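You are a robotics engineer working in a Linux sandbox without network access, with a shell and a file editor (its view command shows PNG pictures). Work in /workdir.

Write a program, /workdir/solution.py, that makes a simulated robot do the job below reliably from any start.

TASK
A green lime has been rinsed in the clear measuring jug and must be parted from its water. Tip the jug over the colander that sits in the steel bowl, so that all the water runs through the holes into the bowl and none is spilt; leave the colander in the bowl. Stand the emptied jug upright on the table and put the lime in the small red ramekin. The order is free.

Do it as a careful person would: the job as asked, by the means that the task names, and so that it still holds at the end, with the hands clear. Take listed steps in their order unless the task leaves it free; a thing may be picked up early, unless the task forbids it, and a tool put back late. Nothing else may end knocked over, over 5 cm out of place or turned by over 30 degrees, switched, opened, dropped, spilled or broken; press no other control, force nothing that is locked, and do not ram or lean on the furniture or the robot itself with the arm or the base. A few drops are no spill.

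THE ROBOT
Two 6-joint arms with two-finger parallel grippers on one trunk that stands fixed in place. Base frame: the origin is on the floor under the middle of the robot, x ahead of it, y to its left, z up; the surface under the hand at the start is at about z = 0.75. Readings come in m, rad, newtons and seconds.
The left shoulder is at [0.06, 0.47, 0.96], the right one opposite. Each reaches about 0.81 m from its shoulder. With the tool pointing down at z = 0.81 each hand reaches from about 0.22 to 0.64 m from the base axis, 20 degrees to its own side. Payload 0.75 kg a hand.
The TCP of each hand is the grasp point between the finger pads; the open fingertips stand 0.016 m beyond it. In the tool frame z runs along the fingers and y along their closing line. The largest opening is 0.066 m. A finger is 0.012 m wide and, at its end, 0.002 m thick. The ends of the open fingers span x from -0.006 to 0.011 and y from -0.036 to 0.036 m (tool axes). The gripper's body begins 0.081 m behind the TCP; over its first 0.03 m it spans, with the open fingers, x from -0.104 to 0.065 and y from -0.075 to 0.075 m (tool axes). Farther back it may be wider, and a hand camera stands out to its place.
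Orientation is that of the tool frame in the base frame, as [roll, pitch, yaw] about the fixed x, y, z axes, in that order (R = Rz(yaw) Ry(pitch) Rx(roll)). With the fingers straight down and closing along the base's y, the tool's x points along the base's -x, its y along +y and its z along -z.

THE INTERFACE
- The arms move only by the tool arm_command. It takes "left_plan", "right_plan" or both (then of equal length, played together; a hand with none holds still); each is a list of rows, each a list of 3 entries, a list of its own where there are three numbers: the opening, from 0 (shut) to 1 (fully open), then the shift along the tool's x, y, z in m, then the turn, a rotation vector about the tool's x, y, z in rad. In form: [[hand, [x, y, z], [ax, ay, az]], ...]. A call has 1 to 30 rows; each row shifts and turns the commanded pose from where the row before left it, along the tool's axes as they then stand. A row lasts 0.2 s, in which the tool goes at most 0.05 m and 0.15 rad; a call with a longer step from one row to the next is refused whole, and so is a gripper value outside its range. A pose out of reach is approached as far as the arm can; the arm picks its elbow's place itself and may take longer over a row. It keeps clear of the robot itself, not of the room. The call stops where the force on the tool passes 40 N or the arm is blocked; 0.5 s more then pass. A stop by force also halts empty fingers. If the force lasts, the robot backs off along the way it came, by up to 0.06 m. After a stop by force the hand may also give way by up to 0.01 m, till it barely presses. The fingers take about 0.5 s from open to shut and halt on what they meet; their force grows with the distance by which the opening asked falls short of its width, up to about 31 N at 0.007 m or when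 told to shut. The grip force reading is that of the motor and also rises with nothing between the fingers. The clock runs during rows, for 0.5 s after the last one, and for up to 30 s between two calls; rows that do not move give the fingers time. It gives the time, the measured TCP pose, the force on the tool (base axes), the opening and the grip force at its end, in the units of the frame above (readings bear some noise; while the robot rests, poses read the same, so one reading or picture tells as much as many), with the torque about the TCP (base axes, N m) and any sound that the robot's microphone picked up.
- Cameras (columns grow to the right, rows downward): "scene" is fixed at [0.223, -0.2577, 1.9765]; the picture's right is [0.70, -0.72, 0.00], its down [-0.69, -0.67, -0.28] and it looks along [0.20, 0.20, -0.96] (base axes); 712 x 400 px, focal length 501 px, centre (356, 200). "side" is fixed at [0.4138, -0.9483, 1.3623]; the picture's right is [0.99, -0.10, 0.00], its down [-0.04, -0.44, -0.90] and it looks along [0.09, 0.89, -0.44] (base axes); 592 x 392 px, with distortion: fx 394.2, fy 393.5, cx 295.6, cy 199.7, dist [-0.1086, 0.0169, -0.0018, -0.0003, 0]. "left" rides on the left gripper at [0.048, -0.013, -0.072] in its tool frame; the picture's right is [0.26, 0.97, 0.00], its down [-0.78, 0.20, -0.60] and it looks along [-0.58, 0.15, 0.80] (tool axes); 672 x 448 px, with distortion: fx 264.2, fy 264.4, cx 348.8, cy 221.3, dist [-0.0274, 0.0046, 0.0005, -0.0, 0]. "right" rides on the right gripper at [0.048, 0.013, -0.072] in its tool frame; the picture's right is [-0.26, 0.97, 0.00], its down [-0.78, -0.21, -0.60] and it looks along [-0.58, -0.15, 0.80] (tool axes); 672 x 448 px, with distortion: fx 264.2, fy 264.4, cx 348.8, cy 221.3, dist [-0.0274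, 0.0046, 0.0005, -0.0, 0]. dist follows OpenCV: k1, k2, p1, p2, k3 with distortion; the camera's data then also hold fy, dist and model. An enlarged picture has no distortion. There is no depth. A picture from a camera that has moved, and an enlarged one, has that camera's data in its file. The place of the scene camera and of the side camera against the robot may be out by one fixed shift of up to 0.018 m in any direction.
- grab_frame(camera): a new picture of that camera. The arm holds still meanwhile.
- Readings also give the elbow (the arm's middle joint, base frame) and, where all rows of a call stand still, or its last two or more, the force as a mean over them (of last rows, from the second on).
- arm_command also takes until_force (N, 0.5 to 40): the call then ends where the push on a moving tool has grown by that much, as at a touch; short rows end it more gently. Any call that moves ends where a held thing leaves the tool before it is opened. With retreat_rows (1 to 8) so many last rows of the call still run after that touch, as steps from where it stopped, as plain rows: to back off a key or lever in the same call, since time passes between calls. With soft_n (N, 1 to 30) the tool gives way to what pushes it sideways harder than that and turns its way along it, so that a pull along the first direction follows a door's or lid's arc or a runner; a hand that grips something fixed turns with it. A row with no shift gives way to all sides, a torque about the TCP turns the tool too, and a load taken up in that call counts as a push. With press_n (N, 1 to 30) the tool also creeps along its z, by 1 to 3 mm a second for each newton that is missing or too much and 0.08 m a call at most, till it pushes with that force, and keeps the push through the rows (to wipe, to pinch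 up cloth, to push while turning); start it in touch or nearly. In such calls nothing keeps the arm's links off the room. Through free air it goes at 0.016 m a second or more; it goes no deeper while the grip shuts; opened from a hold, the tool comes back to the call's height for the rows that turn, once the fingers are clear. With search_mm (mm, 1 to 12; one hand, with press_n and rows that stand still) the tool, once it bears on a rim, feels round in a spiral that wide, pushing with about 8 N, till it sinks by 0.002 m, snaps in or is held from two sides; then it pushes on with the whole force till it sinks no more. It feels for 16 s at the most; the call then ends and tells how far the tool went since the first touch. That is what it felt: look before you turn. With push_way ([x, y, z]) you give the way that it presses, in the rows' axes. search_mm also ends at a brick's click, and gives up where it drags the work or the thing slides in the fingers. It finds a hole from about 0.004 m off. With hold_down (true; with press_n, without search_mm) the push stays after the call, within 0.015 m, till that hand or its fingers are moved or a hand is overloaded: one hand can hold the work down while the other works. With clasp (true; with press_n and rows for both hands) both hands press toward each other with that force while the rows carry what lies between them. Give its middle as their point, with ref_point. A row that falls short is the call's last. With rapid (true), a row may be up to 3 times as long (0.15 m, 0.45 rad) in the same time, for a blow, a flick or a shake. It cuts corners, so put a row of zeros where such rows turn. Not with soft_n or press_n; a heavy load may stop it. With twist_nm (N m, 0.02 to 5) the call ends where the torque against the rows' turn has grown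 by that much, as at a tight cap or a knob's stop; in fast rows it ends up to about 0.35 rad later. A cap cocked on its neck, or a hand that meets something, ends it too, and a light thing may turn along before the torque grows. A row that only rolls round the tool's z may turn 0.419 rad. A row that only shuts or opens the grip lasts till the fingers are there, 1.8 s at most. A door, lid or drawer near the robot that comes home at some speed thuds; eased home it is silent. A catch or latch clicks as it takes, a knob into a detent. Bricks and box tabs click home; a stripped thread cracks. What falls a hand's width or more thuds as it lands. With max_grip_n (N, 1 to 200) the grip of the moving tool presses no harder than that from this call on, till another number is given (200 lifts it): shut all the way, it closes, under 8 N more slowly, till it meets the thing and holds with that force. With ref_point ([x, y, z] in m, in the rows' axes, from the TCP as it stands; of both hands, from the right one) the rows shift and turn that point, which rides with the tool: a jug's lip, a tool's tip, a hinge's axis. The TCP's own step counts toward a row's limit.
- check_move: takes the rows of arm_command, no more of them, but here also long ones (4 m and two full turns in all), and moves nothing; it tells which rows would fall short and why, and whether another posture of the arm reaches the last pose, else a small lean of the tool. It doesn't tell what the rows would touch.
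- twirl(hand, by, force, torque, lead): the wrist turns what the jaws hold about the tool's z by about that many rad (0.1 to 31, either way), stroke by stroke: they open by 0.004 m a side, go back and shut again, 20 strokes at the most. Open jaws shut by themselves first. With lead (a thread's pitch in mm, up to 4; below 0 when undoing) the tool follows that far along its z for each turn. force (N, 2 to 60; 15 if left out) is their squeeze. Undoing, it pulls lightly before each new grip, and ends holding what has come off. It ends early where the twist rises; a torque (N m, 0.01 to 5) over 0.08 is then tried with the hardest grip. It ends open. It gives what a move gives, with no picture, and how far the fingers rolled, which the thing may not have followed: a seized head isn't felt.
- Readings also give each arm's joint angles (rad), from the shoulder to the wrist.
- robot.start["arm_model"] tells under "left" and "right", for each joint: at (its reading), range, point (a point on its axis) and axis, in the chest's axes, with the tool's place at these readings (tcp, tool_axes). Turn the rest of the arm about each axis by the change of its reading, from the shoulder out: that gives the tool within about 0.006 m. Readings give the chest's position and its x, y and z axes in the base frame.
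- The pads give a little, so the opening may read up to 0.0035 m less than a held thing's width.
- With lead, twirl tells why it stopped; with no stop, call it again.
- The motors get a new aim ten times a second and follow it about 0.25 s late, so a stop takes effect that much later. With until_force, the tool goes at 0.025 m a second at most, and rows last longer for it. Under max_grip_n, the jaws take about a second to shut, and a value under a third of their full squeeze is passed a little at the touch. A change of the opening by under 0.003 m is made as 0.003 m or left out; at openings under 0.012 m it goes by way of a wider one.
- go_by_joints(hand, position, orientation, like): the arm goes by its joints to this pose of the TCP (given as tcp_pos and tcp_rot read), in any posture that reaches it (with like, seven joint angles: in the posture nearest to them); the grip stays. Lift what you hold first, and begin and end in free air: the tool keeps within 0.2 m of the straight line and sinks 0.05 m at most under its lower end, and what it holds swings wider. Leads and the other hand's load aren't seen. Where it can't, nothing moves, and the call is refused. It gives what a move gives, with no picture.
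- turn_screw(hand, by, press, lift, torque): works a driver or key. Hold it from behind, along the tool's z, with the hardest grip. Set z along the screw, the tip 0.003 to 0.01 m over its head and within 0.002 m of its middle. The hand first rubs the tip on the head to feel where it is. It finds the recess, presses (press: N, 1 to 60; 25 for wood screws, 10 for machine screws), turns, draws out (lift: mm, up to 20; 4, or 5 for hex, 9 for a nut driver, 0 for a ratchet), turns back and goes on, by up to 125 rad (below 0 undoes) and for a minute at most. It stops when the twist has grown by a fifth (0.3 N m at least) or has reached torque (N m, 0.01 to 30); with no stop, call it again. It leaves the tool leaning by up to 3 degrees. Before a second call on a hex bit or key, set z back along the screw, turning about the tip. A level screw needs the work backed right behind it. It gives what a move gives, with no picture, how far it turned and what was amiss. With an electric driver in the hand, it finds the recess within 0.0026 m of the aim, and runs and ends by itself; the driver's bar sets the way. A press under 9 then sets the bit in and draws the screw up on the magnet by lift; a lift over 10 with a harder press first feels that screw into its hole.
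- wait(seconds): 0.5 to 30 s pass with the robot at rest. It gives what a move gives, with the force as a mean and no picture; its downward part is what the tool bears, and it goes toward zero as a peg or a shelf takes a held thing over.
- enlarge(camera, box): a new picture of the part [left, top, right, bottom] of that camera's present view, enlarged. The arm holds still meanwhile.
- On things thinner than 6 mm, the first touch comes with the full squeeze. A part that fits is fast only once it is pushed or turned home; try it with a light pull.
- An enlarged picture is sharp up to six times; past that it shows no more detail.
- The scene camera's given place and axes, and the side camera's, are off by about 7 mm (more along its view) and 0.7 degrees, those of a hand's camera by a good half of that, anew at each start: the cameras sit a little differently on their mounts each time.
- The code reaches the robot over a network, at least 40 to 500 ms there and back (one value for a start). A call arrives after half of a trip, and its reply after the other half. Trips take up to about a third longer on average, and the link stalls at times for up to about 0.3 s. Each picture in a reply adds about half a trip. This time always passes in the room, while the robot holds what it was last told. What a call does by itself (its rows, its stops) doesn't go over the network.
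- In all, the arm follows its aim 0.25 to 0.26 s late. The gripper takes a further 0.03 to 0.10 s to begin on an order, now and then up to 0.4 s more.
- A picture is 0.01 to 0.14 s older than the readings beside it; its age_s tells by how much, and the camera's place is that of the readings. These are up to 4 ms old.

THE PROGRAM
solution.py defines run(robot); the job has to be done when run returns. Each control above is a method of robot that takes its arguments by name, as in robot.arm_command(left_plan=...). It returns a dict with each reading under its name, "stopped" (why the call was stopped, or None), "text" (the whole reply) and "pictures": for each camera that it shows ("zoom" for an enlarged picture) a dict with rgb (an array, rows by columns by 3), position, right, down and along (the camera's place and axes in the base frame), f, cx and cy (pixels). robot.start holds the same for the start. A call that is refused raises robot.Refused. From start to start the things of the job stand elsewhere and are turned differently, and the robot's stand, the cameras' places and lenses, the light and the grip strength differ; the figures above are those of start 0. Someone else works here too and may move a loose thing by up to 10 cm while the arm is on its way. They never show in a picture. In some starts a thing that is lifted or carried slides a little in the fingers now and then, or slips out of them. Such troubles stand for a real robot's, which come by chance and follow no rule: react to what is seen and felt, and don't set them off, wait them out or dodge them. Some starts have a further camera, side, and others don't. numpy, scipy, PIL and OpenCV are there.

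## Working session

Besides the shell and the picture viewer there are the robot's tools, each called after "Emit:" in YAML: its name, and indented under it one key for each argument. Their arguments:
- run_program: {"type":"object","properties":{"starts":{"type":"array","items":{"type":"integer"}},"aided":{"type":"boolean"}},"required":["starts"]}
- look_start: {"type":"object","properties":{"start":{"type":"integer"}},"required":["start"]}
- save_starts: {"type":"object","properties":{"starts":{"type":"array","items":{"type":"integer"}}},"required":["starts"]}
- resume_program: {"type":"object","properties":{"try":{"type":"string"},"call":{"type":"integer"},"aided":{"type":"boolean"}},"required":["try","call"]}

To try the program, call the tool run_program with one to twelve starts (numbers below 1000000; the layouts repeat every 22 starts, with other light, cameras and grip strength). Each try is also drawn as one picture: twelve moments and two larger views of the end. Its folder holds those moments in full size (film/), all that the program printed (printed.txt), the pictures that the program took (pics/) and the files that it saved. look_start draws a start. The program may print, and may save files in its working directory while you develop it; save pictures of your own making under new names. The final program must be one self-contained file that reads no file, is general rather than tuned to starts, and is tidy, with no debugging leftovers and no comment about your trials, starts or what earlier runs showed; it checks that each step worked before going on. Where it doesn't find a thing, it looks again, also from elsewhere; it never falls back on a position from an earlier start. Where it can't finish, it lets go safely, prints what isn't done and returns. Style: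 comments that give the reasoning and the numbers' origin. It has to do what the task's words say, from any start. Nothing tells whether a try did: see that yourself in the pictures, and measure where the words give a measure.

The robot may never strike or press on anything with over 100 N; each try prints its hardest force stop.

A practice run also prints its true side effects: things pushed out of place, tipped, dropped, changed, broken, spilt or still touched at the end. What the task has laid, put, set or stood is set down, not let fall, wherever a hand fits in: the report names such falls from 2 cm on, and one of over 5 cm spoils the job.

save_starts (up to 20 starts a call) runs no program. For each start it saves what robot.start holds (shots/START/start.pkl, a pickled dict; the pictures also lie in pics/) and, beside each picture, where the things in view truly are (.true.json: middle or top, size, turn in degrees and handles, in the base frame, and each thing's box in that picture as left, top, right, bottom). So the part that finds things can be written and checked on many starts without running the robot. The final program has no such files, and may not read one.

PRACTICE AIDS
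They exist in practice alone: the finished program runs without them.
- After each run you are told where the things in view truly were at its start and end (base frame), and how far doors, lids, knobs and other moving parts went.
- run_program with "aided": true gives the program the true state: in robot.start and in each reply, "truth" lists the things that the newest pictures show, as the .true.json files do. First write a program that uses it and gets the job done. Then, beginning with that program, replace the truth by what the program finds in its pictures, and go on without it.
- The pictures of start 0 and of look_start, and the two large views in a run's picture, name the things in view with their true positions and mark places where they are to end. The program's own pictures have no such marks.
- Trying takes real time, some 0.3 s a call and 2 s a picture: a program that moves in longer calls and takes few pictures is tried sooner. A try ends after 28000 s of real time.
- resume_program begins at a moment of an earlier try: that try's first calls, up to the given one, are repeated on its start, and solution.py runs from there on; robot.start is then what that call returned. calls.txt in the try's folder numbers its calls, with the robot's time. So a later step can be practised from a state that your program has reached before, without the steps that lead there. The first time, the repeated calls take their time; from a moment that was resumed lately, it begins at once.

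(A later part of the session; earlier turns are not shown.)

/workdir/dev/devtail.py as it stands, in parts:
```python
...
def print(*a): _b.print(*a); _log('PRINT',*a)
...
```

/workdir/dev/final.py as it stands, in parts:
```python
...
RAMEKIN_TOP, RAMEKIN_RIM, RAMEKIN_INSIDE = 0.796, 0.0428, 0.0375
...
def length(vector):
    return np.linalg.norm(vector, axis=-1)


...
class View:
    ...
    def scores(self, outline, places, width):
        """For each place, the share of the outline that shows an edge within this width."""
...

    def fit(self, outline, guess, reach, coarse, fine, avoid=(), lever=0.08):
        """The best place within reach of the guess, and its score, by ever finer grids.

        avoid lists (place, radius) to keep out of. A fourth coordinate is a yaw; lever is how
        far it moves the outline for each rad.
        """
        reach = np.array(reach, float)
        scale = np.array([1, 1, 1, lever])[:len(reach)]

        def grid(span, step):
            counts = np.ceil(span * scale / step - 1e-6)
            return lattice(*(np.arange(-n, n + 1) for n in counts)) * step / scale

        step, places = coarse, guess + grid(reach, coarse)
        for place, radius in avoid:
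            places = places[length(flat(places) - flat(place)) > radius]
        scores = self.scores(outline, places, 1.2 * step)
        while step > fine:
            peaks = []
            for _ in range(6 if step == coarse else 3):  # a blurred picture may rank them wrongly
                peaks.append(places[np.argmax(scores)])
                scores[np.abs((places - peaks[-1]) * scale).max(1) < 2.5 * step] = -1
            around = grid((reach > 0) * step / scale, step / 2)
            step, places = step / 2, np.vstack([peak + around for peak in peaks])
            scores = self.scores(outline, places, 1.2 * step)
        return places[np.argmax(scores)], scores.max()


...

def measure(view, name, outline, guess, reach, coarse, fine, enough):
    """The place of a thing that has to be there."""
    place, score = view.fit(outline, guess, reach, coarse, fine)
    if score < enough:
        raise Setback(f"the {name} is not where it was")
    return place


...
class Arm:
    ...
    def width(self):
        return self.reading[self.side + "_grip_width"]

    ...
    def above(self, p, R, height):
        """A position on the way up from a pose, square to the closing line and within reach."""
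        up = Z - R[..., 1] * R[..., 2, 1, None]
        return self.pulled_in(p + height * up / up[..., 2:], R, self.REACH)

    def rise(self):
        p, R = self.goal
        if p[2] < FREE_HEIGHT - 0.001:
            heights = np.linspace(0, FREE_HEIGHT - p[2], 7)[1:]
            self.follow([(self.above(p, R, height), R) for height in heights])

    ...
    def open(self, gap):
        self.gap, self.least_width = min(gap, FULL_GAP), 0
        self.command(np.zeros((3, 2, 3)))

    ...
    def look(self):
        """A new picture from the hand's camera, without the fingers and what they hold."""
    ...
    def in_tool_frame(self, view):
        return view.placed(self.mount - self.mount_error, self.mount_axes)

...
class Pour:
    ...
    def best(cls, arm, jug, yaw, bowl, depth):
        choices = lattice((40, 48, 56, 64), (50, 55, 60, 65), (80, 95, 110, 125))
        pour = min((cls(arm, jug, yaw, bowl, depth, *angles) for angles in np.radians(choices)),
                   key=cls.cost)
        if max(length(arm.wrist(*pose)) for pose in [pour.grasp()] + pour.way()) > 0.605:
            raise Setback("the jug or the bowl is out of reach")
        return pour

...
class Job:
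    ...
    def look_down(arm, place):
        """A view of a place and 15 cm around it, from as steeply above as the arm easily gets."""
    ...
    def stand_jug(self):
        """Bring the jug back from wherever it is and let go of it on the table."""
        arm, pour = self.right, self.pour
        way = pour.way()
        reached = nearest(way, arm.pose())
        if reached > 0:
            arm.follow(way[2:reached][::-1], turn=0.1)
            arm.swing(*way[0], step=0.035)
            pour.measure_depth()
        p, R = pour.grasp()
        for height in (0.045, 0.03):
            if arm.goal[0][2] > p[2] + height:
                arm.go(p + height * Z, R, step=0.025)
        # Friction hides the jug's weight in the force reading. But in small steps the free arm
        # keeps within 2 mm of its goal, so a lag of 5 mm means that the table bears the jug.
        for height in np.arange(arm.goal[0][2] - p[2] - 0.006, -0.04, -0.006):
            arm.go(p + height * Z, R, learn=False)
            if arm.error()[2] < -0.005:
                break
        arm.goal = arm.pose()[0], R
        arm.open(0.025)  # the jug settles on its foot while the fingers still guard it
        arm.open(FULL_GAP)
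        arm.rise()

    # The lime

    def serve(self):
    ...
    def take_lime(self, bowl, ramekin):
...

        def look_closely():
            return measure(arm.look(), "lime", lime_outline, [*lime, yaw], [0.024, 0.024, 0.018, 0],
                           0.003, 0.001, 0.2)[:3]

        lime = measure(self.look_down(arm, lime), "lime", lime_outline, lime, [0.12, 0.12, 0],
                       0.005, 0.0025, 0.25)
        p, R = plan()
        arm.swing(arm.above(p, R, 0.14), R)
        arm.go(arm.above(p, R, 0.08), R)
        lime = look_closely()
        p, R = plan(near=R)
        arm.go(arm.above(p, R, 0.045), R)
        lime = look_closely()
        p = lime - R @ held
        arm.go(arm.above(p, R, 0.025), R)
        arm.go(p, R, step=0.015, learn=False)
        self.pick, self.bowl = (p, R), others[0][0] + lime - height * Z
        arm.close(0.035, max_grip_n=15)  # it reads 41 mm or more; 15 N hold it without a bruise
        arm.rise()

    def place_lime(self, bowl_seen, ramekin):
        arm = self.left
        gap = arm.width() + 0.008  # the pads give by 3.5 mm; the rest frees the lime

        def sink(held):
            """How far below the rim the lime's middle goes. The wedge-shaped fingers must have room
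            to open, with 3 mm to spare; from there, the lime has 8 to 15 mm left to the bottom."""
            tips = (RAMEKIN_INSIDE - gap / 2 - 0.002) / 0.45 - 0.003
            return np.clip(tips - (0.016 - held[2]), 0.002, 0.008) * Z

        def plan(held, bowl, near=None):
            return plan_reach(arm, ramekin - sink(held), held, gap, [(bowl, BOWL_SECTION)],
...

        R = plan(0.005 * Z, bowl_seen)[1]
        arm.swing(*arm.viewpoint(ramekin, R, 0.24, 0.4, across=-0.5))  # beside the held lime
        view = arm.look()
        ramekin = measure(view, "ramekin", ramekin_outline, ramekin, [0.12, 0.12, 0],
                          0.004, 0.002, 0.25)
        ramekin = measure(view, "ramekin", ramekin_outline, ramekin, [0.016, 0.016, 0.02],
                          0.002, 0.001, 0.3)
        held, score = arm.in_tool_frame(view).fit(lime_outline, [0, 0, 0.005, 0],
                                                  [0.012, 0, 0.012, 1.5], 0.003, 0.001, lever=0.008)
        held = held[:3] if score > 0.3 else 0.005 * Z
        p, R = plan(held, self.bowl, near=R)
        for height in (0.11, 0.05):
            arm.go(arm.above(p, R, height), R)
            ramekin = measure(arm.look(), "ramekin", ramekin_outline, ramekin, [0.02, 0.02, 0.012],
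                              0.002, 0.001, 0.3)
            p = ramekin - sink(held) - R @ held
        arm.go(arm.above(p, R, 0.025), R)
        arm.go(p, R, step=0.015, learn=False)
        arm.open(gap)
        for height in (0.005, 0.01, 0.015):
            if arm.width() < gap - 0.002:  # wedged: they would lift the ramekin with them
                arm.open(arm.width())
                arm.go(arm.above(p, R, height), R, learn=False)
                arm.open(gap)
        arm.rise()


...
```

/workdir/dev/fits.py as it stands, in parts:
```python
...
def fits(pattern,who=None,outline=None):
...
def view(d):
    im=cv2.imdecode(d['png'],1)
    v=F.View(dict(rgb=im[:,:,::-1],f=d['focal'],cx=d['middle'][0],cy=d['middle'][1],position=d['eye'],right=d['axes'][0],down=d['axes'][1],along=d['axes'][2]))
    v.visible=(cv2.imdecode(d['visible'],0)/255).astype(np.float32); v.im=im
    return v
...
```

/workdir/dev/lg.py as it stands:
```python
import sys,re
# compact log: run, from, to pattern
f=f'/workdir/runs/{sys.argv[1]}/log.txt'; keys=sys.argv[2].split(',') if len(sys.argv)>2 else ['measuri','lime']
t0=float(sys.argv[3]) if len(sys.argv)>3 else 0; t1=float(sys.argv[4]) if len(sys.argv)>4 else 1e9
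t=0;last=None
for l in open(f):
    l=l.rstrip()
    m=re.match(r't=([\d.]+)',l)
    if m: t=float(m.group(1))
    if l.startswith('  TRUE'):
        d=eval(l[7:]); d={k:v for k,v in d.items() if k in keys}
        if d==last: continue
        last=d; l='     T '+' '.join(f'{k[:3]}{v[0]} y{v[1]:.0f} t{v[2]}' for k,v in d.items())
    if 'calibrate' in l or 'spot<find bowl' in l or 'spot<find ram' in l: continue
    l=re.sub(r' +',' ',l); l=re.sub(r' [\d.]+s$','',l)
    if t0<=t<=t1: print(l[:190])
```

View /tmp/m.png

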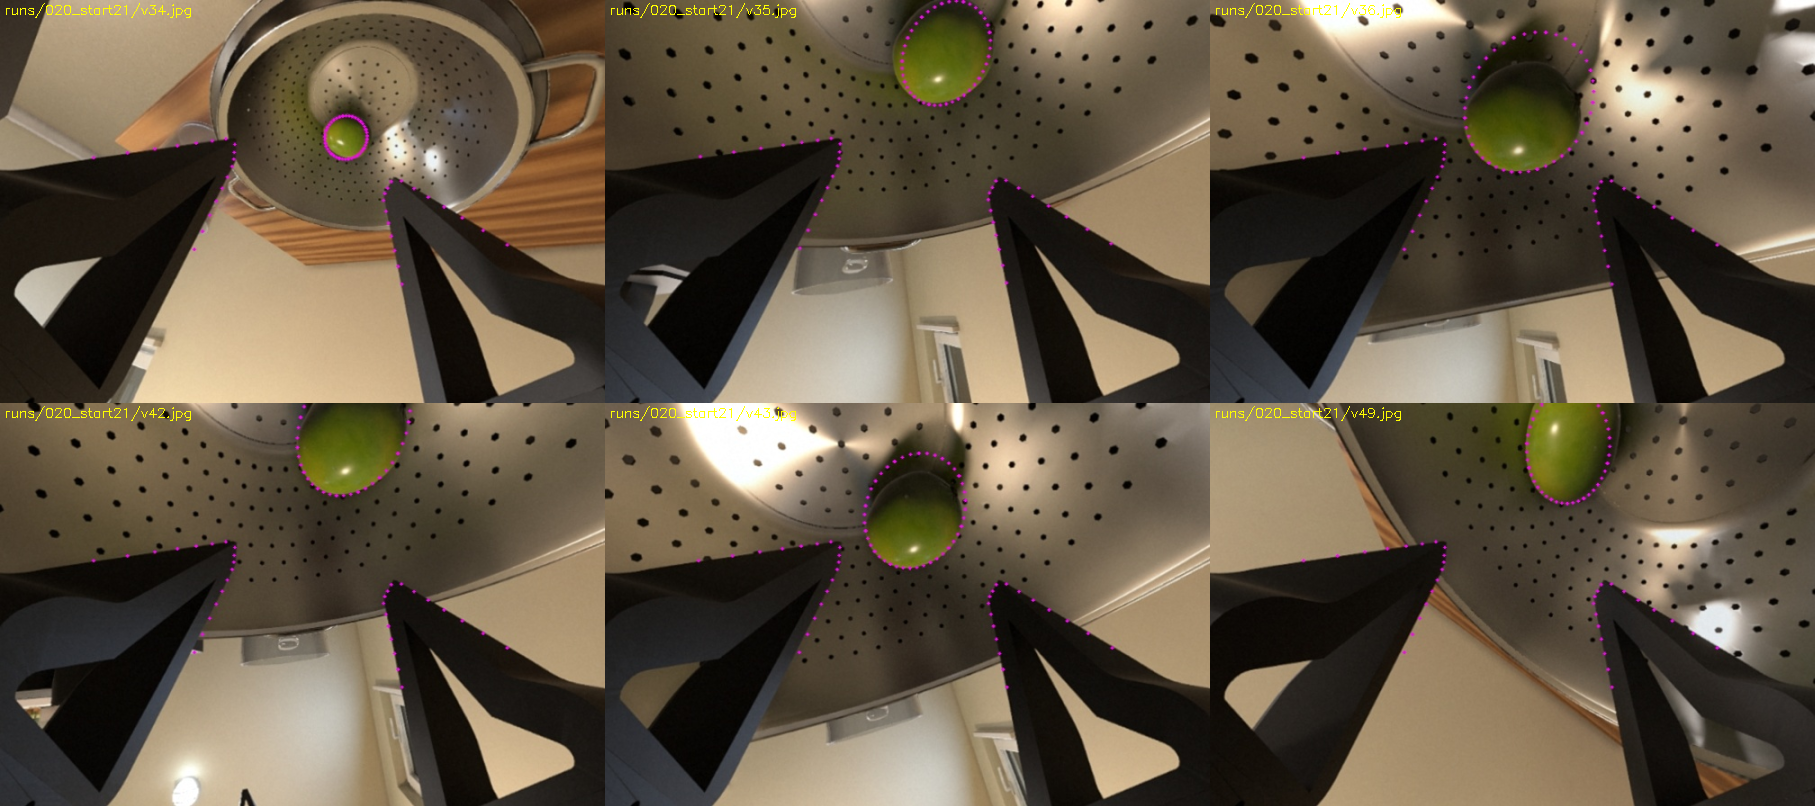

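```bash
cd /workdir && python - <<'EOF'
s=open('dev/final.py').read()
def rep(a,b):
    global s
    assert s.count(a)==1,(s.count(a),a)
    s=s.replace(a,b)
rep('''    def fit(self, outline, guess, reach, coarse, fine, avoid=(), lever=0.08):
        """The best place within reach of the guess, and its score, by ever finer grids.

        avoid lists (place, radius) to keep out of. A fourth coordinate is a yaw; lever is how
        far it moves the outline for each rad.
        """''','''    def fit(self, outline, guess, reach, coarse, fine, avoid=(), lever=0.08, pull=0):
        """The best place within reach of the guess, and its score, by ever finer grids.

        avoid lists (place, radius) to keep out of. A fourth coordinate is a yaw; lever is how
        far it moves the outline for each rad. pull is the score lost at 1 cm from the guess.
        """''')
rep('''        step, places = coarse, guess + grid(reach, coarse)
''','''        def rate(places, step):
            strays = length((places - guess)[:, :3]) / 0.01
            return self.scores(outline, places, 1.2 * step) - pull * strays ** 2

        step, places = coarse, guess + grid(reach, coarse)
''')
rep('''        scores = self.scores(outline, places, 1.2 * step)
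        while''','''        scores = rate(places, step)
        while''')
rep('''            scores = self.scores(outline, places, 1.2 * step)
        return''','''            scores = rate(places, step)
        return''')
open('dev/final.py','w').write(s)
EOF
cd dev && cat > t25.py <<'EOF'
from fits import *
from final import length
np.set_printoptions(precision=2,suppress=True,linewidth=200)
L=[d for p in('012_*','017_*','020_*') for d in fits(p,'look_closely')]
pairs=[(a,b) for a,b in zip(L,L[1:]) if a['run']==b['run'] and b['no']==a['no']+1]
V=[(view(a),view(b),a,b) for a,b in pairs]
def go(pull,yawfree=0,reset=False):
    R=[]
    for va,vb,a,b in V:
        c=np.array(b['truth']['lime']['centre']); g=a['guess'].copy()
        p1,s1=va.fit(F.lime_outline,g,[0.024,0.024,0.018,yawfree],0.003,0.001,pull=pull,lever=0.008)
        g2=p1.copy()
        if reset: g2[:3]=(p1[:3]+g[:3])/2
        p2,s2=vb.fit(F.lime_outline,g2,[0.024,0.024,0.018,yawfree],0.003,0.001,pull=pull,lever=0.008)
        R.append((p1,p2,s1,s2,c,g))
    e=np.array([1000*(r[1][:3]-r[4]) for r in R]); d=np.array([1000*length(r[1][:3]-r[0][:3]) for r in R])
    print(pull,yawfree,reset,'err2 top',np.sort(length(e))[-6:].round(),'rms',np.sqrt((e**2).mean(0)).round(1),'jump top',np.sort(d)[-6:].round(),'med',np.median(d).round(1),'low scores',np.sort([min(r[2:4]) for r in R])[:4],flush=True)
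    return R
if __name__=='__main__':
    print(len(V),'look_down err',np.sqrt(np.mean([(1000*(a['guess'][:3]-b['truth']['lime']['centre']))**2 for _,_,a,b in V],0)))
    for pull in eval(sys.argv[1]): go(pull); go(pull,0,True)
EOF
(python t25.py 0,0.01 > /tmp/A.txt 2>&1 & python t25.py 0.02,0.04 > /tmp/B.txt 2>&1; wait); cat /tmp/A.txt /tmp/B.txt
```

```text
36 look_down err [8.21 9.44 1.19]
0 0 False err2 top [11. 11. 12. 15. 22. 25.] rms [2.9 6.9 4.6] jump top [ 6.  8.  9. 10. 14. 30.] med 2.4 low scores [0.24 0.26 0.28 0.3 ]
0 0 True err2 top [11. 12. 12. 15. 22. 23.] rms [3.  6.8 4.6] jump top [ 6.  6.  7. 10. 14. 31.] med 2.4 low scores [0.24 0.26 0.28 0.3 ]
0.01 0 False err2 top [10. 11. 11. 13. 15. 21.] rms [3.  5.7 4.3] jump top [ 5.  5.  6. 10. 14. 15.] med 2.4 low scores [0.21 0.26 0.26 0.26]
0.01 0 True err2 top [11. 12. 12. 13. 21. 21.] rms [2.5 6.9 4.2] jump top [ 5.  5.  5. 10. 13. 23.] med 2.4 low scores [0.21 0.26 0.26 0.26]
36 look_down err [8.21 9.44 1.19]
0.02 0 False err2 top [10. 10. 11. 13. 13. 21.] rms [2.6 6.1 3.8] jump top [ 5.  5.  5.  7. 10. 14.] med 2.3 low scores [0.17 0.23 0.25 0.25]
0.02 0 True err2 top [10. 11. 11. 13. 14. 20.] rms [2.6 6.2 3.7] jump top [ 5.  5.  6.  7. 10. 13.] med 2.5 low scores [0.17 0.23 0.25 0.25]
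0.04 0 False err2 top [10. 10. 11. 12. 14. 19.] rms [2.6 6.  3.9] jump top [ 5.  5.  6.  7.  7. 12.] med 2.4 low scores [0.13 0.16 0.23 0.24]
0.04 0 True err2 top [ 9. 10. 10. 11. 13. 14.] rms [2.6 5.5 3.3] jump top [5. 5. 5. 6. 7. 8.] med 2.5 low scores [0.13 0.16 0.23 0.24]
```

```bash
cd /workdir && python - <<'EOF'
s=open('dev/final.py').read()
def rep(a,b):
    global s
    assert s.count(a)==1,(s.count(a),a)
    s=s.replace(a,b)
rep('''        return places[np.argmax(scores)], scores.max()
''','''        best = places[np.argmax(scores)]
        return best, self.scores(outline, best[None], 1.2 * step)[0]
''')
rep('''        far it moves the outline for each rad. pull is the score lost at 1 cm from the guess.
''','''        far it moves the outline for each rad. pull is the handicap of a place 1 cm off the guess.
''')
rep('''def measure(view, name, outline, guess, reach, coarse, fine, enough):
    """The place of a thing that has to be there."""
    place, score = view.fit(outline, guess, reach, coarse, fine)
''','''def measure(view, name, outline, guess, reach, coarse, fine, enough, pull=0):
    """The place of a thing that has to be there."""
    place, score = view.fit(outline, guess, reach, coarse, fine, pull=pull)
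''')
rep('''        def look_closely():
            return measure(arm.look(), "lime", lime_outline, [*lime, yaw], [0.024, 0.024, 0.018, 0],
                           0.003, 0.001, 0.2)[:3]

        lime = measure(self.look_down(arm, lime), "lime", lime_outline, lime, [0.12, 0.12, 0],
                       0.005, 0.0025, 0.25)
''','''        def look_closely(guess):
            """Its mirror image in the steel can make it seem larger, and so 2 cm nearer. The pull
            towards the guess, which has the known height, prevents that."""
            return measure(arm.look(), "lime", lime_outline, [*guess, yaw],
                           [0.024, 0.024, 0.018, 0], 0.003, 0.001, 0.18, pull=0.03)[:3]

        lime = from_afar = measure(self.look_down(arm, lime), "lime", lime_outline, lime,
                                   [0.12, 0.12, 0], 0.005, 0.0025, 0.25)
''')
rep('''        arm.go(arm.above(p, R, 0.08), R)
        lime = look_closely()
''','''        arm.go(arm.above(p, R, 0.07), R)
        lime = look_closely(from_afar)
''')
rep('''        arm.go(arm.above(p, R, 0.045), R)
        lime = look_closely()
''','''        arm.go(arm.above(p, R, 0.045), R)
        lime = look_closely((lime + from_afar) / 2)
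''')
rep('''        gap = arm.width() + 0.008  # the pads give by 3.5 mm; the rest frees the lime
''','''        gap = arm.width() + 0.006  # the pads give by up to 3.5 mm; the rest frees the lime
''')
rep('''            to open, with 3 mm to spare; from there, the lime has 8 to 15 mm left to the bottom."""
            tips = (RAMEKIN_INSIDE - gap / 2 - 0.002) / 0.45 - 0.003
            return np.clip(tips - (0.016 - held[2]), 0.002, 0.008) * Z
''','''            to open, with 3 mm to spare; from there, the lime has 7 to 16 mm left to the bottom."""
            tips = (RAMEKIN_INSIDE - gap / 2 - 0.002) / 0.45 - 0.003
            return np.clip(tips - (0.016 - held[2]), -0.001, 0.008) * Z
''')
rep('''        held, score = arm.in_tool_frame(view).fit(lime_outline, [0, 0, 0.005, 0],
                                                  [0.012, 0, 0.012, 1.5], 0.003, 0.001, lever=0.008)
''','''        held, score = arm.in_tool_frame(view).fit(
            lime_outline, [0, 0, 0.005, 0], [0.012, 0, 0.012, 1.5], 0.003, 0.001, lever=0.008,
            pull=0.03)
''')
i=s.index("        arm.open(gap)\n        for height in (0.005"); j=s.index("        arm.rise()\n\n\ndef run")
s=s[:i]+'''        # The fingers open on as they rise. Where the rim stops them, they give way before the next
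        # step: wedged in it, they would lift the ramekin.
        for height, wider in ((0.008, 0), (0.016, 0.005), (0.024, 0.01)):
            arm.open(gap + wider)
            if arm.width() < arm.gap - 0.001:
                arm.open(arm.width() - 0.003)
            arm.go(arm.above(p, R, height), R, learn=False)
'''+s[j:]
open('dev/final.py','w').write(s)
EOF
cat dev/final.py dev/devtail.py > solution.py; python dev/lg.py 020_start42 lime,ramekin 85 101 | grep -E "lime_outline|PLAN" | cut -c1-170;  for s in 25 33 34 42; do grep -E "PLAN|GRIP left" runs/020_start$s/log.txt | head -3;  grep -E "take_lime<serve lime_outline" runs/020_start$s/log.txt | head -1; grep -B1 "GRIP left 0.0 " runs/020_start$s/log.txt | head -1 | grep -o "'lime': ([^)]*)"; done
```

```text
 FIT v25 lime_near<lime_in_colander lime_outline [ 0.4855 -0.0665 0.807 ] score 0.62 err [ 4. -12. 0.]
 FIT v33 lime_near<serve lime_outline [0.3805 0.1975 0.78 ] score 0.13 err [-101. 252. -27.]
 FIT v31 lime_near<lime_in_colander lime_outline [ 0.486 -0.0665 0.807 ] score 0.62 err [ 4. -12. 0.]
 FIT v31 take_lime<serve lime_outline [ 0.486 -0.0665 0.807 0.875 ] score 0.49 err [ 4. -12. 0.]
 FIT v34 take_lime<serve lime_outline [ 0.4685 -0.0415 0.807 ] score 0.50 err [-14. 13. 0.]
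 PLAN body 0.006 fingers 0.006 D 0.582 lean 21 roll 30 pref 0.018
  PLAN body 0.015 fingers 0.002 D 0.581 lean 35 roll -30 pref 0.024
  PLAN body 0.016 fingers 0.004 D 0.588 lean 28 roll -30 pref 0.022
  GRIP left 0.0 0.0511 13.7
  FIT v31 take_lime<serve lime_outline [ 0.436 -0.085  0.807  0.5  ] score 0.41 err [ 5. 15.  1.] 0.0s
'lime': ([0.429, -0.103, 0.806], 44.0, 32)
  PLAN body 0.005 fingers 0.006 D 0.582 lean 28 roll -10 pref 0.027
  PLAN body 0.005 fingers 0.006 D 0.578 lean 28 roll -11 pref 0.027
  GRIP left 0.0 0.0505 12.8
  FIT v31 take_lime<serve lime_outline [0.59  0.09  0.807 0.75 ] score 0.50 err [-7.  2.  0.] 0.0s
'lime': ([0.597, 0.09, 0.808], -146.0, 1)
  PLAN body 0.007 fingers 0.004 D 0.588 lean 7 roll -162 pref 0.023
  PLAN body 0.007 fingers 0.004 D 0.590 lean 7 roll -162 pref 0.023
  GRIP left 0.0 0.0494 15.3
  FIT v31 take_lime<serve lime_outline [ 0.3795 -0.0345  0.807   0.625 ] score 0.43 err [-10.   4.  -2.] 0.0s
'lime': ([0.386, -0.038, 0.809], 39.0, 59)
  PLAN body 0.006 fingers 0.006 D 0.582 lean 21 roll 30 pref 0.018
  PLAN body -0.001 fingers 0.007 D 0.576 lean 28 roll 15 pref 0.025
  GRIP left 0.0 0.051 13.0
  FIT v31 take_lime<serve lime_outline [ 0.486  -0.0665  0.807   0.875 ] score 0.49 err [  4. -12.   0.] 0.0s
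'lime': ([0.481, -0.056, 0.807], 53.0, 31)
```

```bash
cd /workdir; ls; ls runs | tail -20; wc -l dev/final.py solution.py; cat dev/final.py | sed -n 1,420p
```

```text
dev
pics
runs
shots
solution.py
start0
019_start37
019_start38
019_start39
019_start40
019_start41
019_start42
019_start43
019_start65
020_start21
020_start25
020_start29
020_start32
020_start33
020_start34
020_start36
020_start40
020_start41
020_start42
020_start43
020_start8
  1024 dev/final.py
  1103 solution.py
  2127 total
"""Drain a lime through the colander, stand the jug back and put the lime in the ramekin.

The right hand pinches the jug's wall, tips water and lime into the colander and stands the jug
where it was. The left hand then carries the lime from the colander to the ramekin.

The overhead camera finds things to a few centimetres. The hand cameras then measure them against
the fingers, which cancels the error of the arms' own readings. A step that fails a check raises
Setback: the hands get clear, and the step begins again with a fresh look.

Lengths are in m and angles in rad. A pose is (position, rotation matrix) in the base frame.
"""
import copy
from collections import namedtuple

import cv2
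import numpy as np
from scipy.spatial.transform import Rotation

X, Y, Z = np.eye(3)

# Measured on the things themselves: heights above the floor, and radii from each thing's axis.
# The place of a vessel is the middle of its rim.
TABLE = 0.75
JUG_TOP, JUG_RIM, JUG_FOOT, JUG_SPOUT, JUG_HANDLE = 0.895, 0.06, 0.05, 0.0715, 0.1015
BOWL_TOP, BOWL_RIM, COLANDER_TOP = 0.875, 0.13, 0.887
RAMEKIN_TOP, RAMEKIN_RIM, RAMEKIN_INSIDE = 0.796, 0.0428, 0.0375
LIME_RADII = np.array([0.028, 0.0235, 0.0235])
LIME_ON_TABLE, LIME_IN_COLANDER = 0.776, 0.807  # its middle; jug and ramekin add only 2 to 4 mm
JUG_HEIGHT = JUG_TOP - TABLE

# Sections (radius, height) of what a hand has to keep off: the colander's inside, its handles
# and the table beyond; and the ramekin as a solid block.
BOWL_SECTION = np.array([[0, 0.782], [0.056, 0.782], [0.082, 0.807], [0.096, 0.826],
                         [0.105, 0.85], [0.109, COLANDER_TOP], [0.15, COLANDER_TOP],
                         [0.152, TABLE], [2, TABLE]]) - [0, BOWL_TOP]
RAMEKIN_SECTION = np.array([[0, RAMEKIN_TOP], [0.045, RAMEKIN_TOP], [0.046, TABLE],
                            [2, TABLE]]) - [0, RAMEKIN_TOP]

FULL_GAP = 0.066  # of the fingers
FREE_HEIGHT = 0.96  # here the fingertips, or a held lime, pass 3 cm over the jug and the colander
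ROUNDS = 8  # of looking and acting, for each step


class Setback(Exception):
    """A step did not work out."""


# ---------------------------------------------------------------------------------- geometry

# The tool's axes when it points along the base's x and closes along its y.
LEVEL = np.array([[0, 0, 1], [0, 1, 0], [-1, 0, 0]])


def rotation(vector):
    return Rotation.from_rotvec(vector).as_matrix()


def rotation_vector(matrix):
    return Rotation.from_matrix(matrix).as_rotvec()


def length(vector):
    return np.linalg.norm(vector, axis=-1)


def unit(vector):
    return vector / length(vector)[..., None]


def flat(vector):
    return vector[..., :3] * [1, 1, 0]


def heading(vector):
    return np.arctan2(vector[..., 1], vector[..., 0])


def aim(towards, pitch):
    """The tool's rotation when it points to this heading, by pitch below the level."""
    return Rotation.from_euler("ZY", [towards, pitch]).as_matrix() @ LEVEL


def circle(count):
    angles = np.arange(count) * 2 * np.pi / count
    return np.stack([np.cos(angles), np.sin(angles), np.zeros(count)], -1)


def lattice(*ticks):
    return np.stack(np.meshgrid(*ticks), -1).reshape(-1, len(ticks))


def yawed(vectors, yaws):
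    """The vectors turned about z, once for each of the yaws."""
    cos, sin = np.cos(yaws)[:, None], np.sin(yaws)[:, None]
    x, y, z = np.moveaxis(vectors, -1, 0)
    return np.stack(np.broadcast_arrays(cos * x - sin * y, sin * x + cos * y, z), -1)


def between(start, end, step, turn):
    """Evenly spaced poses after start up to end, at most step and turn apart."""
    shift, twist = end[0] - start[0], rotation_vector(start[1].T @ end[1])
    count = int(np.ceil(max(1, length(shift) / step, length(twist) / turn)))
    return [(start[0] + part * shift, start[1] @ rotation(part * twist))
            for part in np.arange(1, count + 1) / count]


def nearest(poses, pose):
    """The index of the most similar pose; a turn counts as the shift it makes 0.1 m out."""
    return int(np.argmin([length(p - pose[0]) + 0.1 * length(rotation_vector(R @ pose[1].T))
                          for p, R in poses]))


def clearance(points, place, section):
    """How far the points are from a round thing with this section; negative inside it."""
    spot = np.stack([length(flat(points - place)), points[..., 2] - place[2]], -1)
    distance = np.inf
    for a, b in zip(section, section[1:]):
        part = np.clip((spot - a) @ (b - a) / length(b - a) ** 2, 0, 1)
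        distance = np.minimum(distance, length(spot - a - part[..., None] * (b - a)))
    return np.where(spot[..., 1] < np.interp(spot[..., 0], *section.T), -distance, distance)


def finger_points(gap, side):
    """The corners of one wedge-shaped finger, in the tool frame, from its tip to its root."""
    return np.array([[0.003 + edge * (0.005 + 0.18 * back),
                      side * (gap / 2 + face * (0.002 + 0.45 * back)), 0.016 - back]
                     for back in (0, 0.026, 0.07) for edge in (-1, 1) for face in (0, 1)])


def hand_points(sign):
    """Points on the gripper's crossbar, camera, motor, neck and wrist, in the tool frame."""
    return np.vstack([lattice((-0.03, 0, 0.03), (-0.075, 0, 0.075), (-0.115, -0.098, -0.081)),
                      lattice((0.04, 0.066), (-sign * 0.003, -sign * 0.029), (-0.1, -0.07)),
                      lattice((-0.104, -0.06), (-0.022, 0.022), (-0.135, -0.095)),
                      lattice((-0.03, 0.03), (-0.028, 0.028), (-0.17, -0.13)),
                      0.04 * circle(8) - 0.2 * Z])


# ------------------------------------------------------------------------------------ seeing
# Things are found by their outlines. An outline function gives, for each of many places and for
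# the camera's position: points on the edge, the outward direction there, a feature that is higher
# inside than outside, and the step in that feature that makes a clear edge.

def bowl_outline(places, eye):
    yield places[:, None] + BOWL_RIM * circle(60), circle(60), "grey", 0.3


def ramekin_outline(places, eye):
    """The edge between the white inside and the red outside."""
    for feature, step in (("not red", 0.2), ("grey", 0.4)):
        yield places[:, None] + RAMEKIN_RIM * circle(32), circle(32), feature, step


def lime_outline(places, eye):
    """The silhouette of a ball, or of an ellipsoid if the places include its long axis' yaw."""
    has_yaw = places.shape[1] > 3
    yaws = places[:, 3] if has_yaw else np.zeros(len(places))
    radii = LIME_RADII if has_yaw else LIME_RADII.mean()
    sight = yawed((eye - places[:, :3])[:, None], -yaws) / radii
    far, sight = length(sight)[..., None], unit(sight)
    across = unit(np.cross(sight, Y + 0.5 * X))  # any direction that no camera looks along
    around = circle(42)[:, :1] * across + circle(42)[:, 1:2] * np.cross(sight, across)
    edge = (sight / far + np.sqrt(np.maximum(1 - far ** -2, 0)) * around) * radii
    edge, outward = places[:, None, :3] + yawed(edge, yaws), yawed(around, yaws)
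    yield edge, outward, "green", 0.3
    yield edge[:, ::3], outward[:, ::3], "any", 0.5  # in the hand's shadow it has little colour


# The middle line of the jug's handle, a band 23 mm wide and 7 mm thick; the spout points along x.
HANDLE_LINE = np.array([[-0.068, 0, -0.012], [-0.078, 0, -0.013], [-0.087, 0, -0.015]]
                       + [[-0.097, 0, z] for z in np.linspace(-0.027, -0.09, 5)])
FLARE = (JUG_RIM - JUG_FOOT) / JUG_HEIGHT
WALL_STEP = 0.15  # each layer of the jug's clear wall greys the table by about this much


def seen_from_outside(places, eye):
    """Where round the jug the camera sees the outside of its wall."""
    out = circle(48)
    return ((out - FLARE * Z) * (eye - places[:, None, :3] - JUG_RIM * out)).sum(-1)[..., None] > 0


def rim_outline(places, eye):
    """The jug's rim; with spout and handle if the places include the spout's yaw."""
    middle, out, radius = places[:, None, :3], circle(48), JUG_RIM
    if places.shape[1] > 3:
        yaws = places[:, 3]
        from_spout = length(out - yawed(X, yaws))[..., None]
        radius = JUG_RIM + (JUG_SPOUT - JUG_RIM) * np.exp(-(from_spout / 0.32) ** 2)
        line = middle + yawed(HANDLE_LINE, yaws)
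        across = unit(np.cross(eye - line, np.gradient(line, axis=1)))
        half = 0.0035 + 0.008 * abs((across * yawed(Y, yaws)).sum(-1))[..., None]
        for side in (-1, 1):
            yield line + side * half * across, side * across, "grey", WALL_STEP
    # Where the wall is seen from outside, its extra layer lies outside the rim's ellipse.
    yield (middle + radius * out, np.where(seen_from_outside(places, eye), -out, out),
           "grey", WALL_STEP)


def jug_outline(places, eye):
    """The rim, the near part of the foot, and the two lines where the sight grazes the wall."""
    yield from rim_outline(places, eye)
    middle, sight = places[:, None], eye - places
    yield (middle + JUG_FOOT * circle(24) - JUG_HEIGHT * Z,
           circle(24) * seen_from_outside(places, eye)[:, ::2], "grey", WALL_STEP)
    grazing = (JUG_RIM + FLARE * sight[:, 2]) / length(flat(sight))  # over 1: it looks straight in
    drops = JUG_HEIGHT * np.linspace(0.1, 0.9, 8)[:, None]
    for side in (-1, 1):
        out = yawed(X, heading(sight) + side * np.arccos(np.minimum(grazing, 1)))
        yield (middle + (JUG_RIM - FLARE * drops) * out - drops * Z,
               out * (grazing < 1)[:, None, None], "grey", WALL_STEP)


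def full_jug_outline(places, eye):
    """The jug is faint from afar, so its water and the lime in it count as well."""
    yield from jug_outline(places, eye)
    level = places[:, None] + (LIME_ON_TABLE - JUG_TOP) * Z
    yield level + JUG_FOOT * circle(16), circle(16), "grey", WALL_STEP
    yield level + LIME_RADII.mean() * circle(24), circle(24), "green", 0.1  # dull behind the wall


def finger_outline(shifts, eye):
    """The edges of the open fingers that the hand's camera sees, in the tool frame."""
    for side in (-1, 1):
        back = np.linspace(0.002, 0.04, 7)[:, None]
        tip = np.array([0, side * FULL_GAP / 2, 0.016])
        ridge = tip + [0.0085, side * 0.002, 0] + back * [0.19, side * 0.45, -1]
        pad = np.vstack([tip - 0.002 * X + back * [-0.17, 0, -1],
                         tip + np.outer([0, 0.003, 0.0065], X)])
        yield shifts[:, None] + ridge, X, "dark", 0.6
        yield shifts[:, None] + pad, -side * Y, "dark", 0.6


class View:
    """One picture as a pinhole camera. Its features are ratios of colours, which shade and
    exposure leave alone: steel, china and plastic are greyer than the table, the lime greener."""

    def __init__(self, picture):
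        rgb, self.focal = picture["rgb"], picture["f"]
        self.middle = np.array([picture["cx"], picture["cy"]])
        self.eye = np.array(picture["position"], float)
        self.axes = np.array([picture[name] for name in ("right", "down", "along")], float)
        if picture.get("dist") is not None:
            lens = [[self.focal, 0, picture["cx"]], [0, picture["fy"], picture["cy"]], [0, 0, 1]]
            rgb = cv2.undistort(rgb, np.array(lens, float), np.array(picture["dist"], float))
        r, g, b = np.log(rgb.astype(np.float32) + 10).transpose(2, 0, 1)  # 10 calms the grain
        hue = g - 0.7 * r - 0.3 * b  # about 0 for the table and for all that is grey
        self.features = {"grey": b - r, "green": np.maximum(hue, 0), "not red": hue, "dark": -g,
                         "any": g}
        self.visible = np.ones(g.shape, np.float32)

    def placed(self, eye, axes):
        """The same picture with its camera at another place, or given in another frame."""
        view = copy.copy(self)
        view.eye, view.axes, view.visible = eye, axes, np.ones_like(self.visible)
        return view

    def pixels(self, points):
        local = (points - self.eye) @ self.axes.T
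        return self.middle + self.focal * local[..., :2] / np.maximum(local[..., 2:], 0.005)

    def hide(self, points):
        """Leave out what lies behind these points' hull, with a margin of 8 pixels."""
        hull = cv2.convexHull(self.pixels(points).astype(np.int32))
        cv2.fillConvexPoly(self.visible, hull, 0)
        cv2.polylines(self.visible, [hull], True, 0, 16)

    def scores(self, outline, places, width):
        """For each place, the share of the outline that shows an edge within this width."""
        distance = max((places[:, :3].mean(0) - self.eye) @ self.axes[2], 0.05)
        blur = max(0.5 * width * self.focal / distance, 0.7)
        images, scores = {}, []
        for batch in np.array_split(places, len(places) // 4000 + 1):
            votes = []
            for points, outward, feature, clear_step in outline(batch, self.eye):
                if feature not in images:
                    images[feature] = cv2.GaussianBlur(self.features[feature], (0, 0), blur)
                sides = [self.pixels(points + way * width * outward).astype(np.float32)
                         for way in (-1, 1)]
                inner, outer = (cv2.remap(images[feature], uv, None, cv2.INTER_LINEAR)
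                                for uv in sides)
                seen = np.minimum(*(cv2.remap(self.visible, uv, None, cv2.INTER_LINEAR)
                                    for uv in sides)) > 0.99
                step = abs(inner - outer) if feature == "any" else inner - outer
                votes.append(np.tanh(step / clear_step) * seen)
            scores.append(np.hstack(votes).mean(1))
        return np.concatenate(scores)

    def fit(self, outline, guess, reach, coarse, fine, avoid=(), lever=0.08, pull=0):
        """The best place within reach of the guess, and its score, by ever finer grids.

        avoid lists (place, radius) to keep out of. A fourth coordinate is a yaw; lever is how
        far it moves the outline for each rad. pull is the handicap of a place 1 cm off the guess.
        """
        reach = np.array(reach, float)
        scale = np.array([1, 1, 1, lever])[:len(reach)]

        def grid(span, step):
            counts = np.ceil(span * scale / step - 1e-6)
            return lattice(*(np.arange(-n, n + 1) for n in counts)) * step / scale

        def rate(places, step):
            strays = length((places - guess)[:, :3]) / 0.01
            return self.scores(outline, places, 1.2 * step) - pull * strays ** 2

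        step, places = coarse, guess + grid(reach, coarse)
        for place, radius in avoid:
            places = places[length(flat(places) - flat(place)) > radius]
        scores = rate(places, step)
        while step > fine:
            peaks = []
            for _ in range(6 if step == coarse else 3):  # a blurred picture may rank them wrongly
                peaks.append(places[np.argmax(scores)])
                scores[np.abs((places - peaks[-1]) * scale).max(1) < 2.5 * step] = -1
            around = grid((reach > 0) * step / scale, step / 2)
            step, places = step / 2, np.vstack([peak + around for peak in peaks])
            scores = rate(places, step)
        best = places[np.argmax(scores)]
        return best, self.scores(outline, best[None], 1.2 * step)[0]


# How to search for each thing: the height of its place, the radius of a close look at it, the
# grid's step, and a score between what the thing itself and what its surroundings reach.
Thing = namedtuple("Thing", "name outline height radius step enough")
BOWL = Thing("bowl", bowl_outline, BOWL_TOP, 0.19, 0.012, 0.25)
RAMEKIN = Thing("ramekin", ramekin_outline, RAMEKIN_TOP, 0.12, 0.005, 0.35)
FULL_JUG = Thing("jug", full_jug_outline, JUG_TOP, 0.17, 0.008, 0.23)
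EMPTY_JUG = Thing("upright jug", jug_outline, JUG_TOP, 0.17, 0.008, 0.24)
LIME = Thing("lime", lime_outline, LIME_ON_TABLE, 0.12, 0.005, 0.36)
Sighting = namedtuple("Sighting", "place view")


def measure(view, name, outline, guess, reach, coarse, fine, enough, pull=0):
    """The place of a thing that has to be there."""
    place, score = view.fit(outline, guess, reach, coarse, fine, pull=pull)
    if score < enough:
        raise Setback(f"the {name} is not where it was")
    return place


def measure_jug(view, guess, yaw, turn):
    """The jug's place, within 6 cm of the guess, and its yaw, within this turn of the given one.

    The whole outline finds it. The rim alone places it, since the hand's camera reads a few
    degrees off, which moves the foot against the rim.
    """
    place = measure(view, "jug", jug_outline, guess, [0.06, 0.06, 0.012], 0.006, 0.003, 0.26)
    found = view.fit(rim_outline, [*place, yaw], [0.006, 0.006, 0.006, turn], 0.003, 0.0015)[0]
    return found[:3], found[3]


def lime_near(view, place, height, radius):
    """A sighting of the lime within this radius of a place, or None."""
    lime, score = view.fit(lime_outline, flat(place) + height * Z, [radius, radius, 0],
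                           0.005, 0.0025)
    return Sighting(lime, view) if score > 0.3 and length(flat(lime - place)) < radius else None


# ------------------------------------------------------------------------------------ moving

class Arm:
    """One arm with its camera. It is given poses in the base frame and makes up for its sag."""

    UPPER, FORE, HAND = 0.3058, 0.3, 0.1997  # shoulder to elbow to wrist to TCP, by the arm model
    REACH = 0.596  # shoulder to wrist: a centimetre short of the straight arm
    LAG = np.radians([0, 0.95, 0.5, 0, 0, 0])  # friction stops shoulder and elbow this much short

    def __init__(self, robot, side):
        self.robot, self.side, self.reading = robot, side, robot.start
        self.sign = 1 if side == "left" else -1
        self.shoulder = robot.start["chest position"] + np.array([0.06, self.sign * 0.47, 0])
        self.goal = self.sent = self.pose()
        self.sense = np.zeros(6)  # the way that each joint last moved
        self.sag = np.zeros(6)  # what has to be added to a command, as shift and turn
        self.gap = FULL_GAP
        self.least_width = 0  # while a thing is held: fingers closer than this have lost it
        self.parked = False
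        view = View(robot.start["pictures"][side])
        self.mount = np.array([0.048, -self.sign * 0.013, -0.072])
        self.mount_axes = view.axes @ self.goal[1]
        self.mount_error, self.mount_score = np.zeros(3), 0.5
        self.calibrate(view)

    def pose(self):
        angles = self.reading[self.side + "_tcp_rot"]
        return (np.array(self.reading[self.side + "_tcp_pos"]),
                Rotation.from_euler("xyz", angles).as_matrix())

    def width(self):
        return self.reading[self.side + "_grip_width"]

    def holding(self):
        return self.least_width > 0

    def error(self):
        """The shift and the turn from where the tool is to where it should be."""
        p, R = self.pose()
        return np.r_[self.goal[0] - p, rotation_vector(self.goal[1] @ R.T)]

    def wrist(self, p, R):
        """The wrist's place as seen from the shoulder."""
        return p - self.HAND * R[..., 2] - self.shoulder

    def pulled_in(self, p, R, reach):
        """The position, moved level towards the shoulder till the wrist is within this reach."""
        wrist = self.wrist(p, R)
        too_far = length(flat(wrist)) - np.sqrt(np.maximum(reach ** 2 - wrist[..., 2] ** 2, 0))
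        return p - np.maximum(too_far, 0)[..., None] * unit(flat(wrist))

    def joints(self, p, R):
        """Waist, shoulder, elbow and the three wrist angles of a pose, with the elbow up."""
        wrist = self.wrist(p, R)
        far = np.minimum(length(wrist), self.UPPER + self.FORE - 1e-4)
        rise = np.arctan2(wrist[..., 2], length(flat(wrist)))
        uneven = self.UPPER ** 2 - self.FORE ** 2
        upper = rise + np.arccos((far ** 2 + uneven) / (2 * self.UPPER * far))
        fore = rise - np.arccos((far ** 2 - uneven) / (2 * self.FORE * far))
        forearm = Rotation.from_euler("ZY", np.stack([heading(wrist), -fore], -1)).as_matrix()
        M = np.swapaxes(forearm, -1, -2) @ R @ LEVEL.T
        return np.stack([heading(wrist), -upper, upper - fore,
                         np.arctan2(M[..., 1, 0], -M[..., 2, 0]),
```

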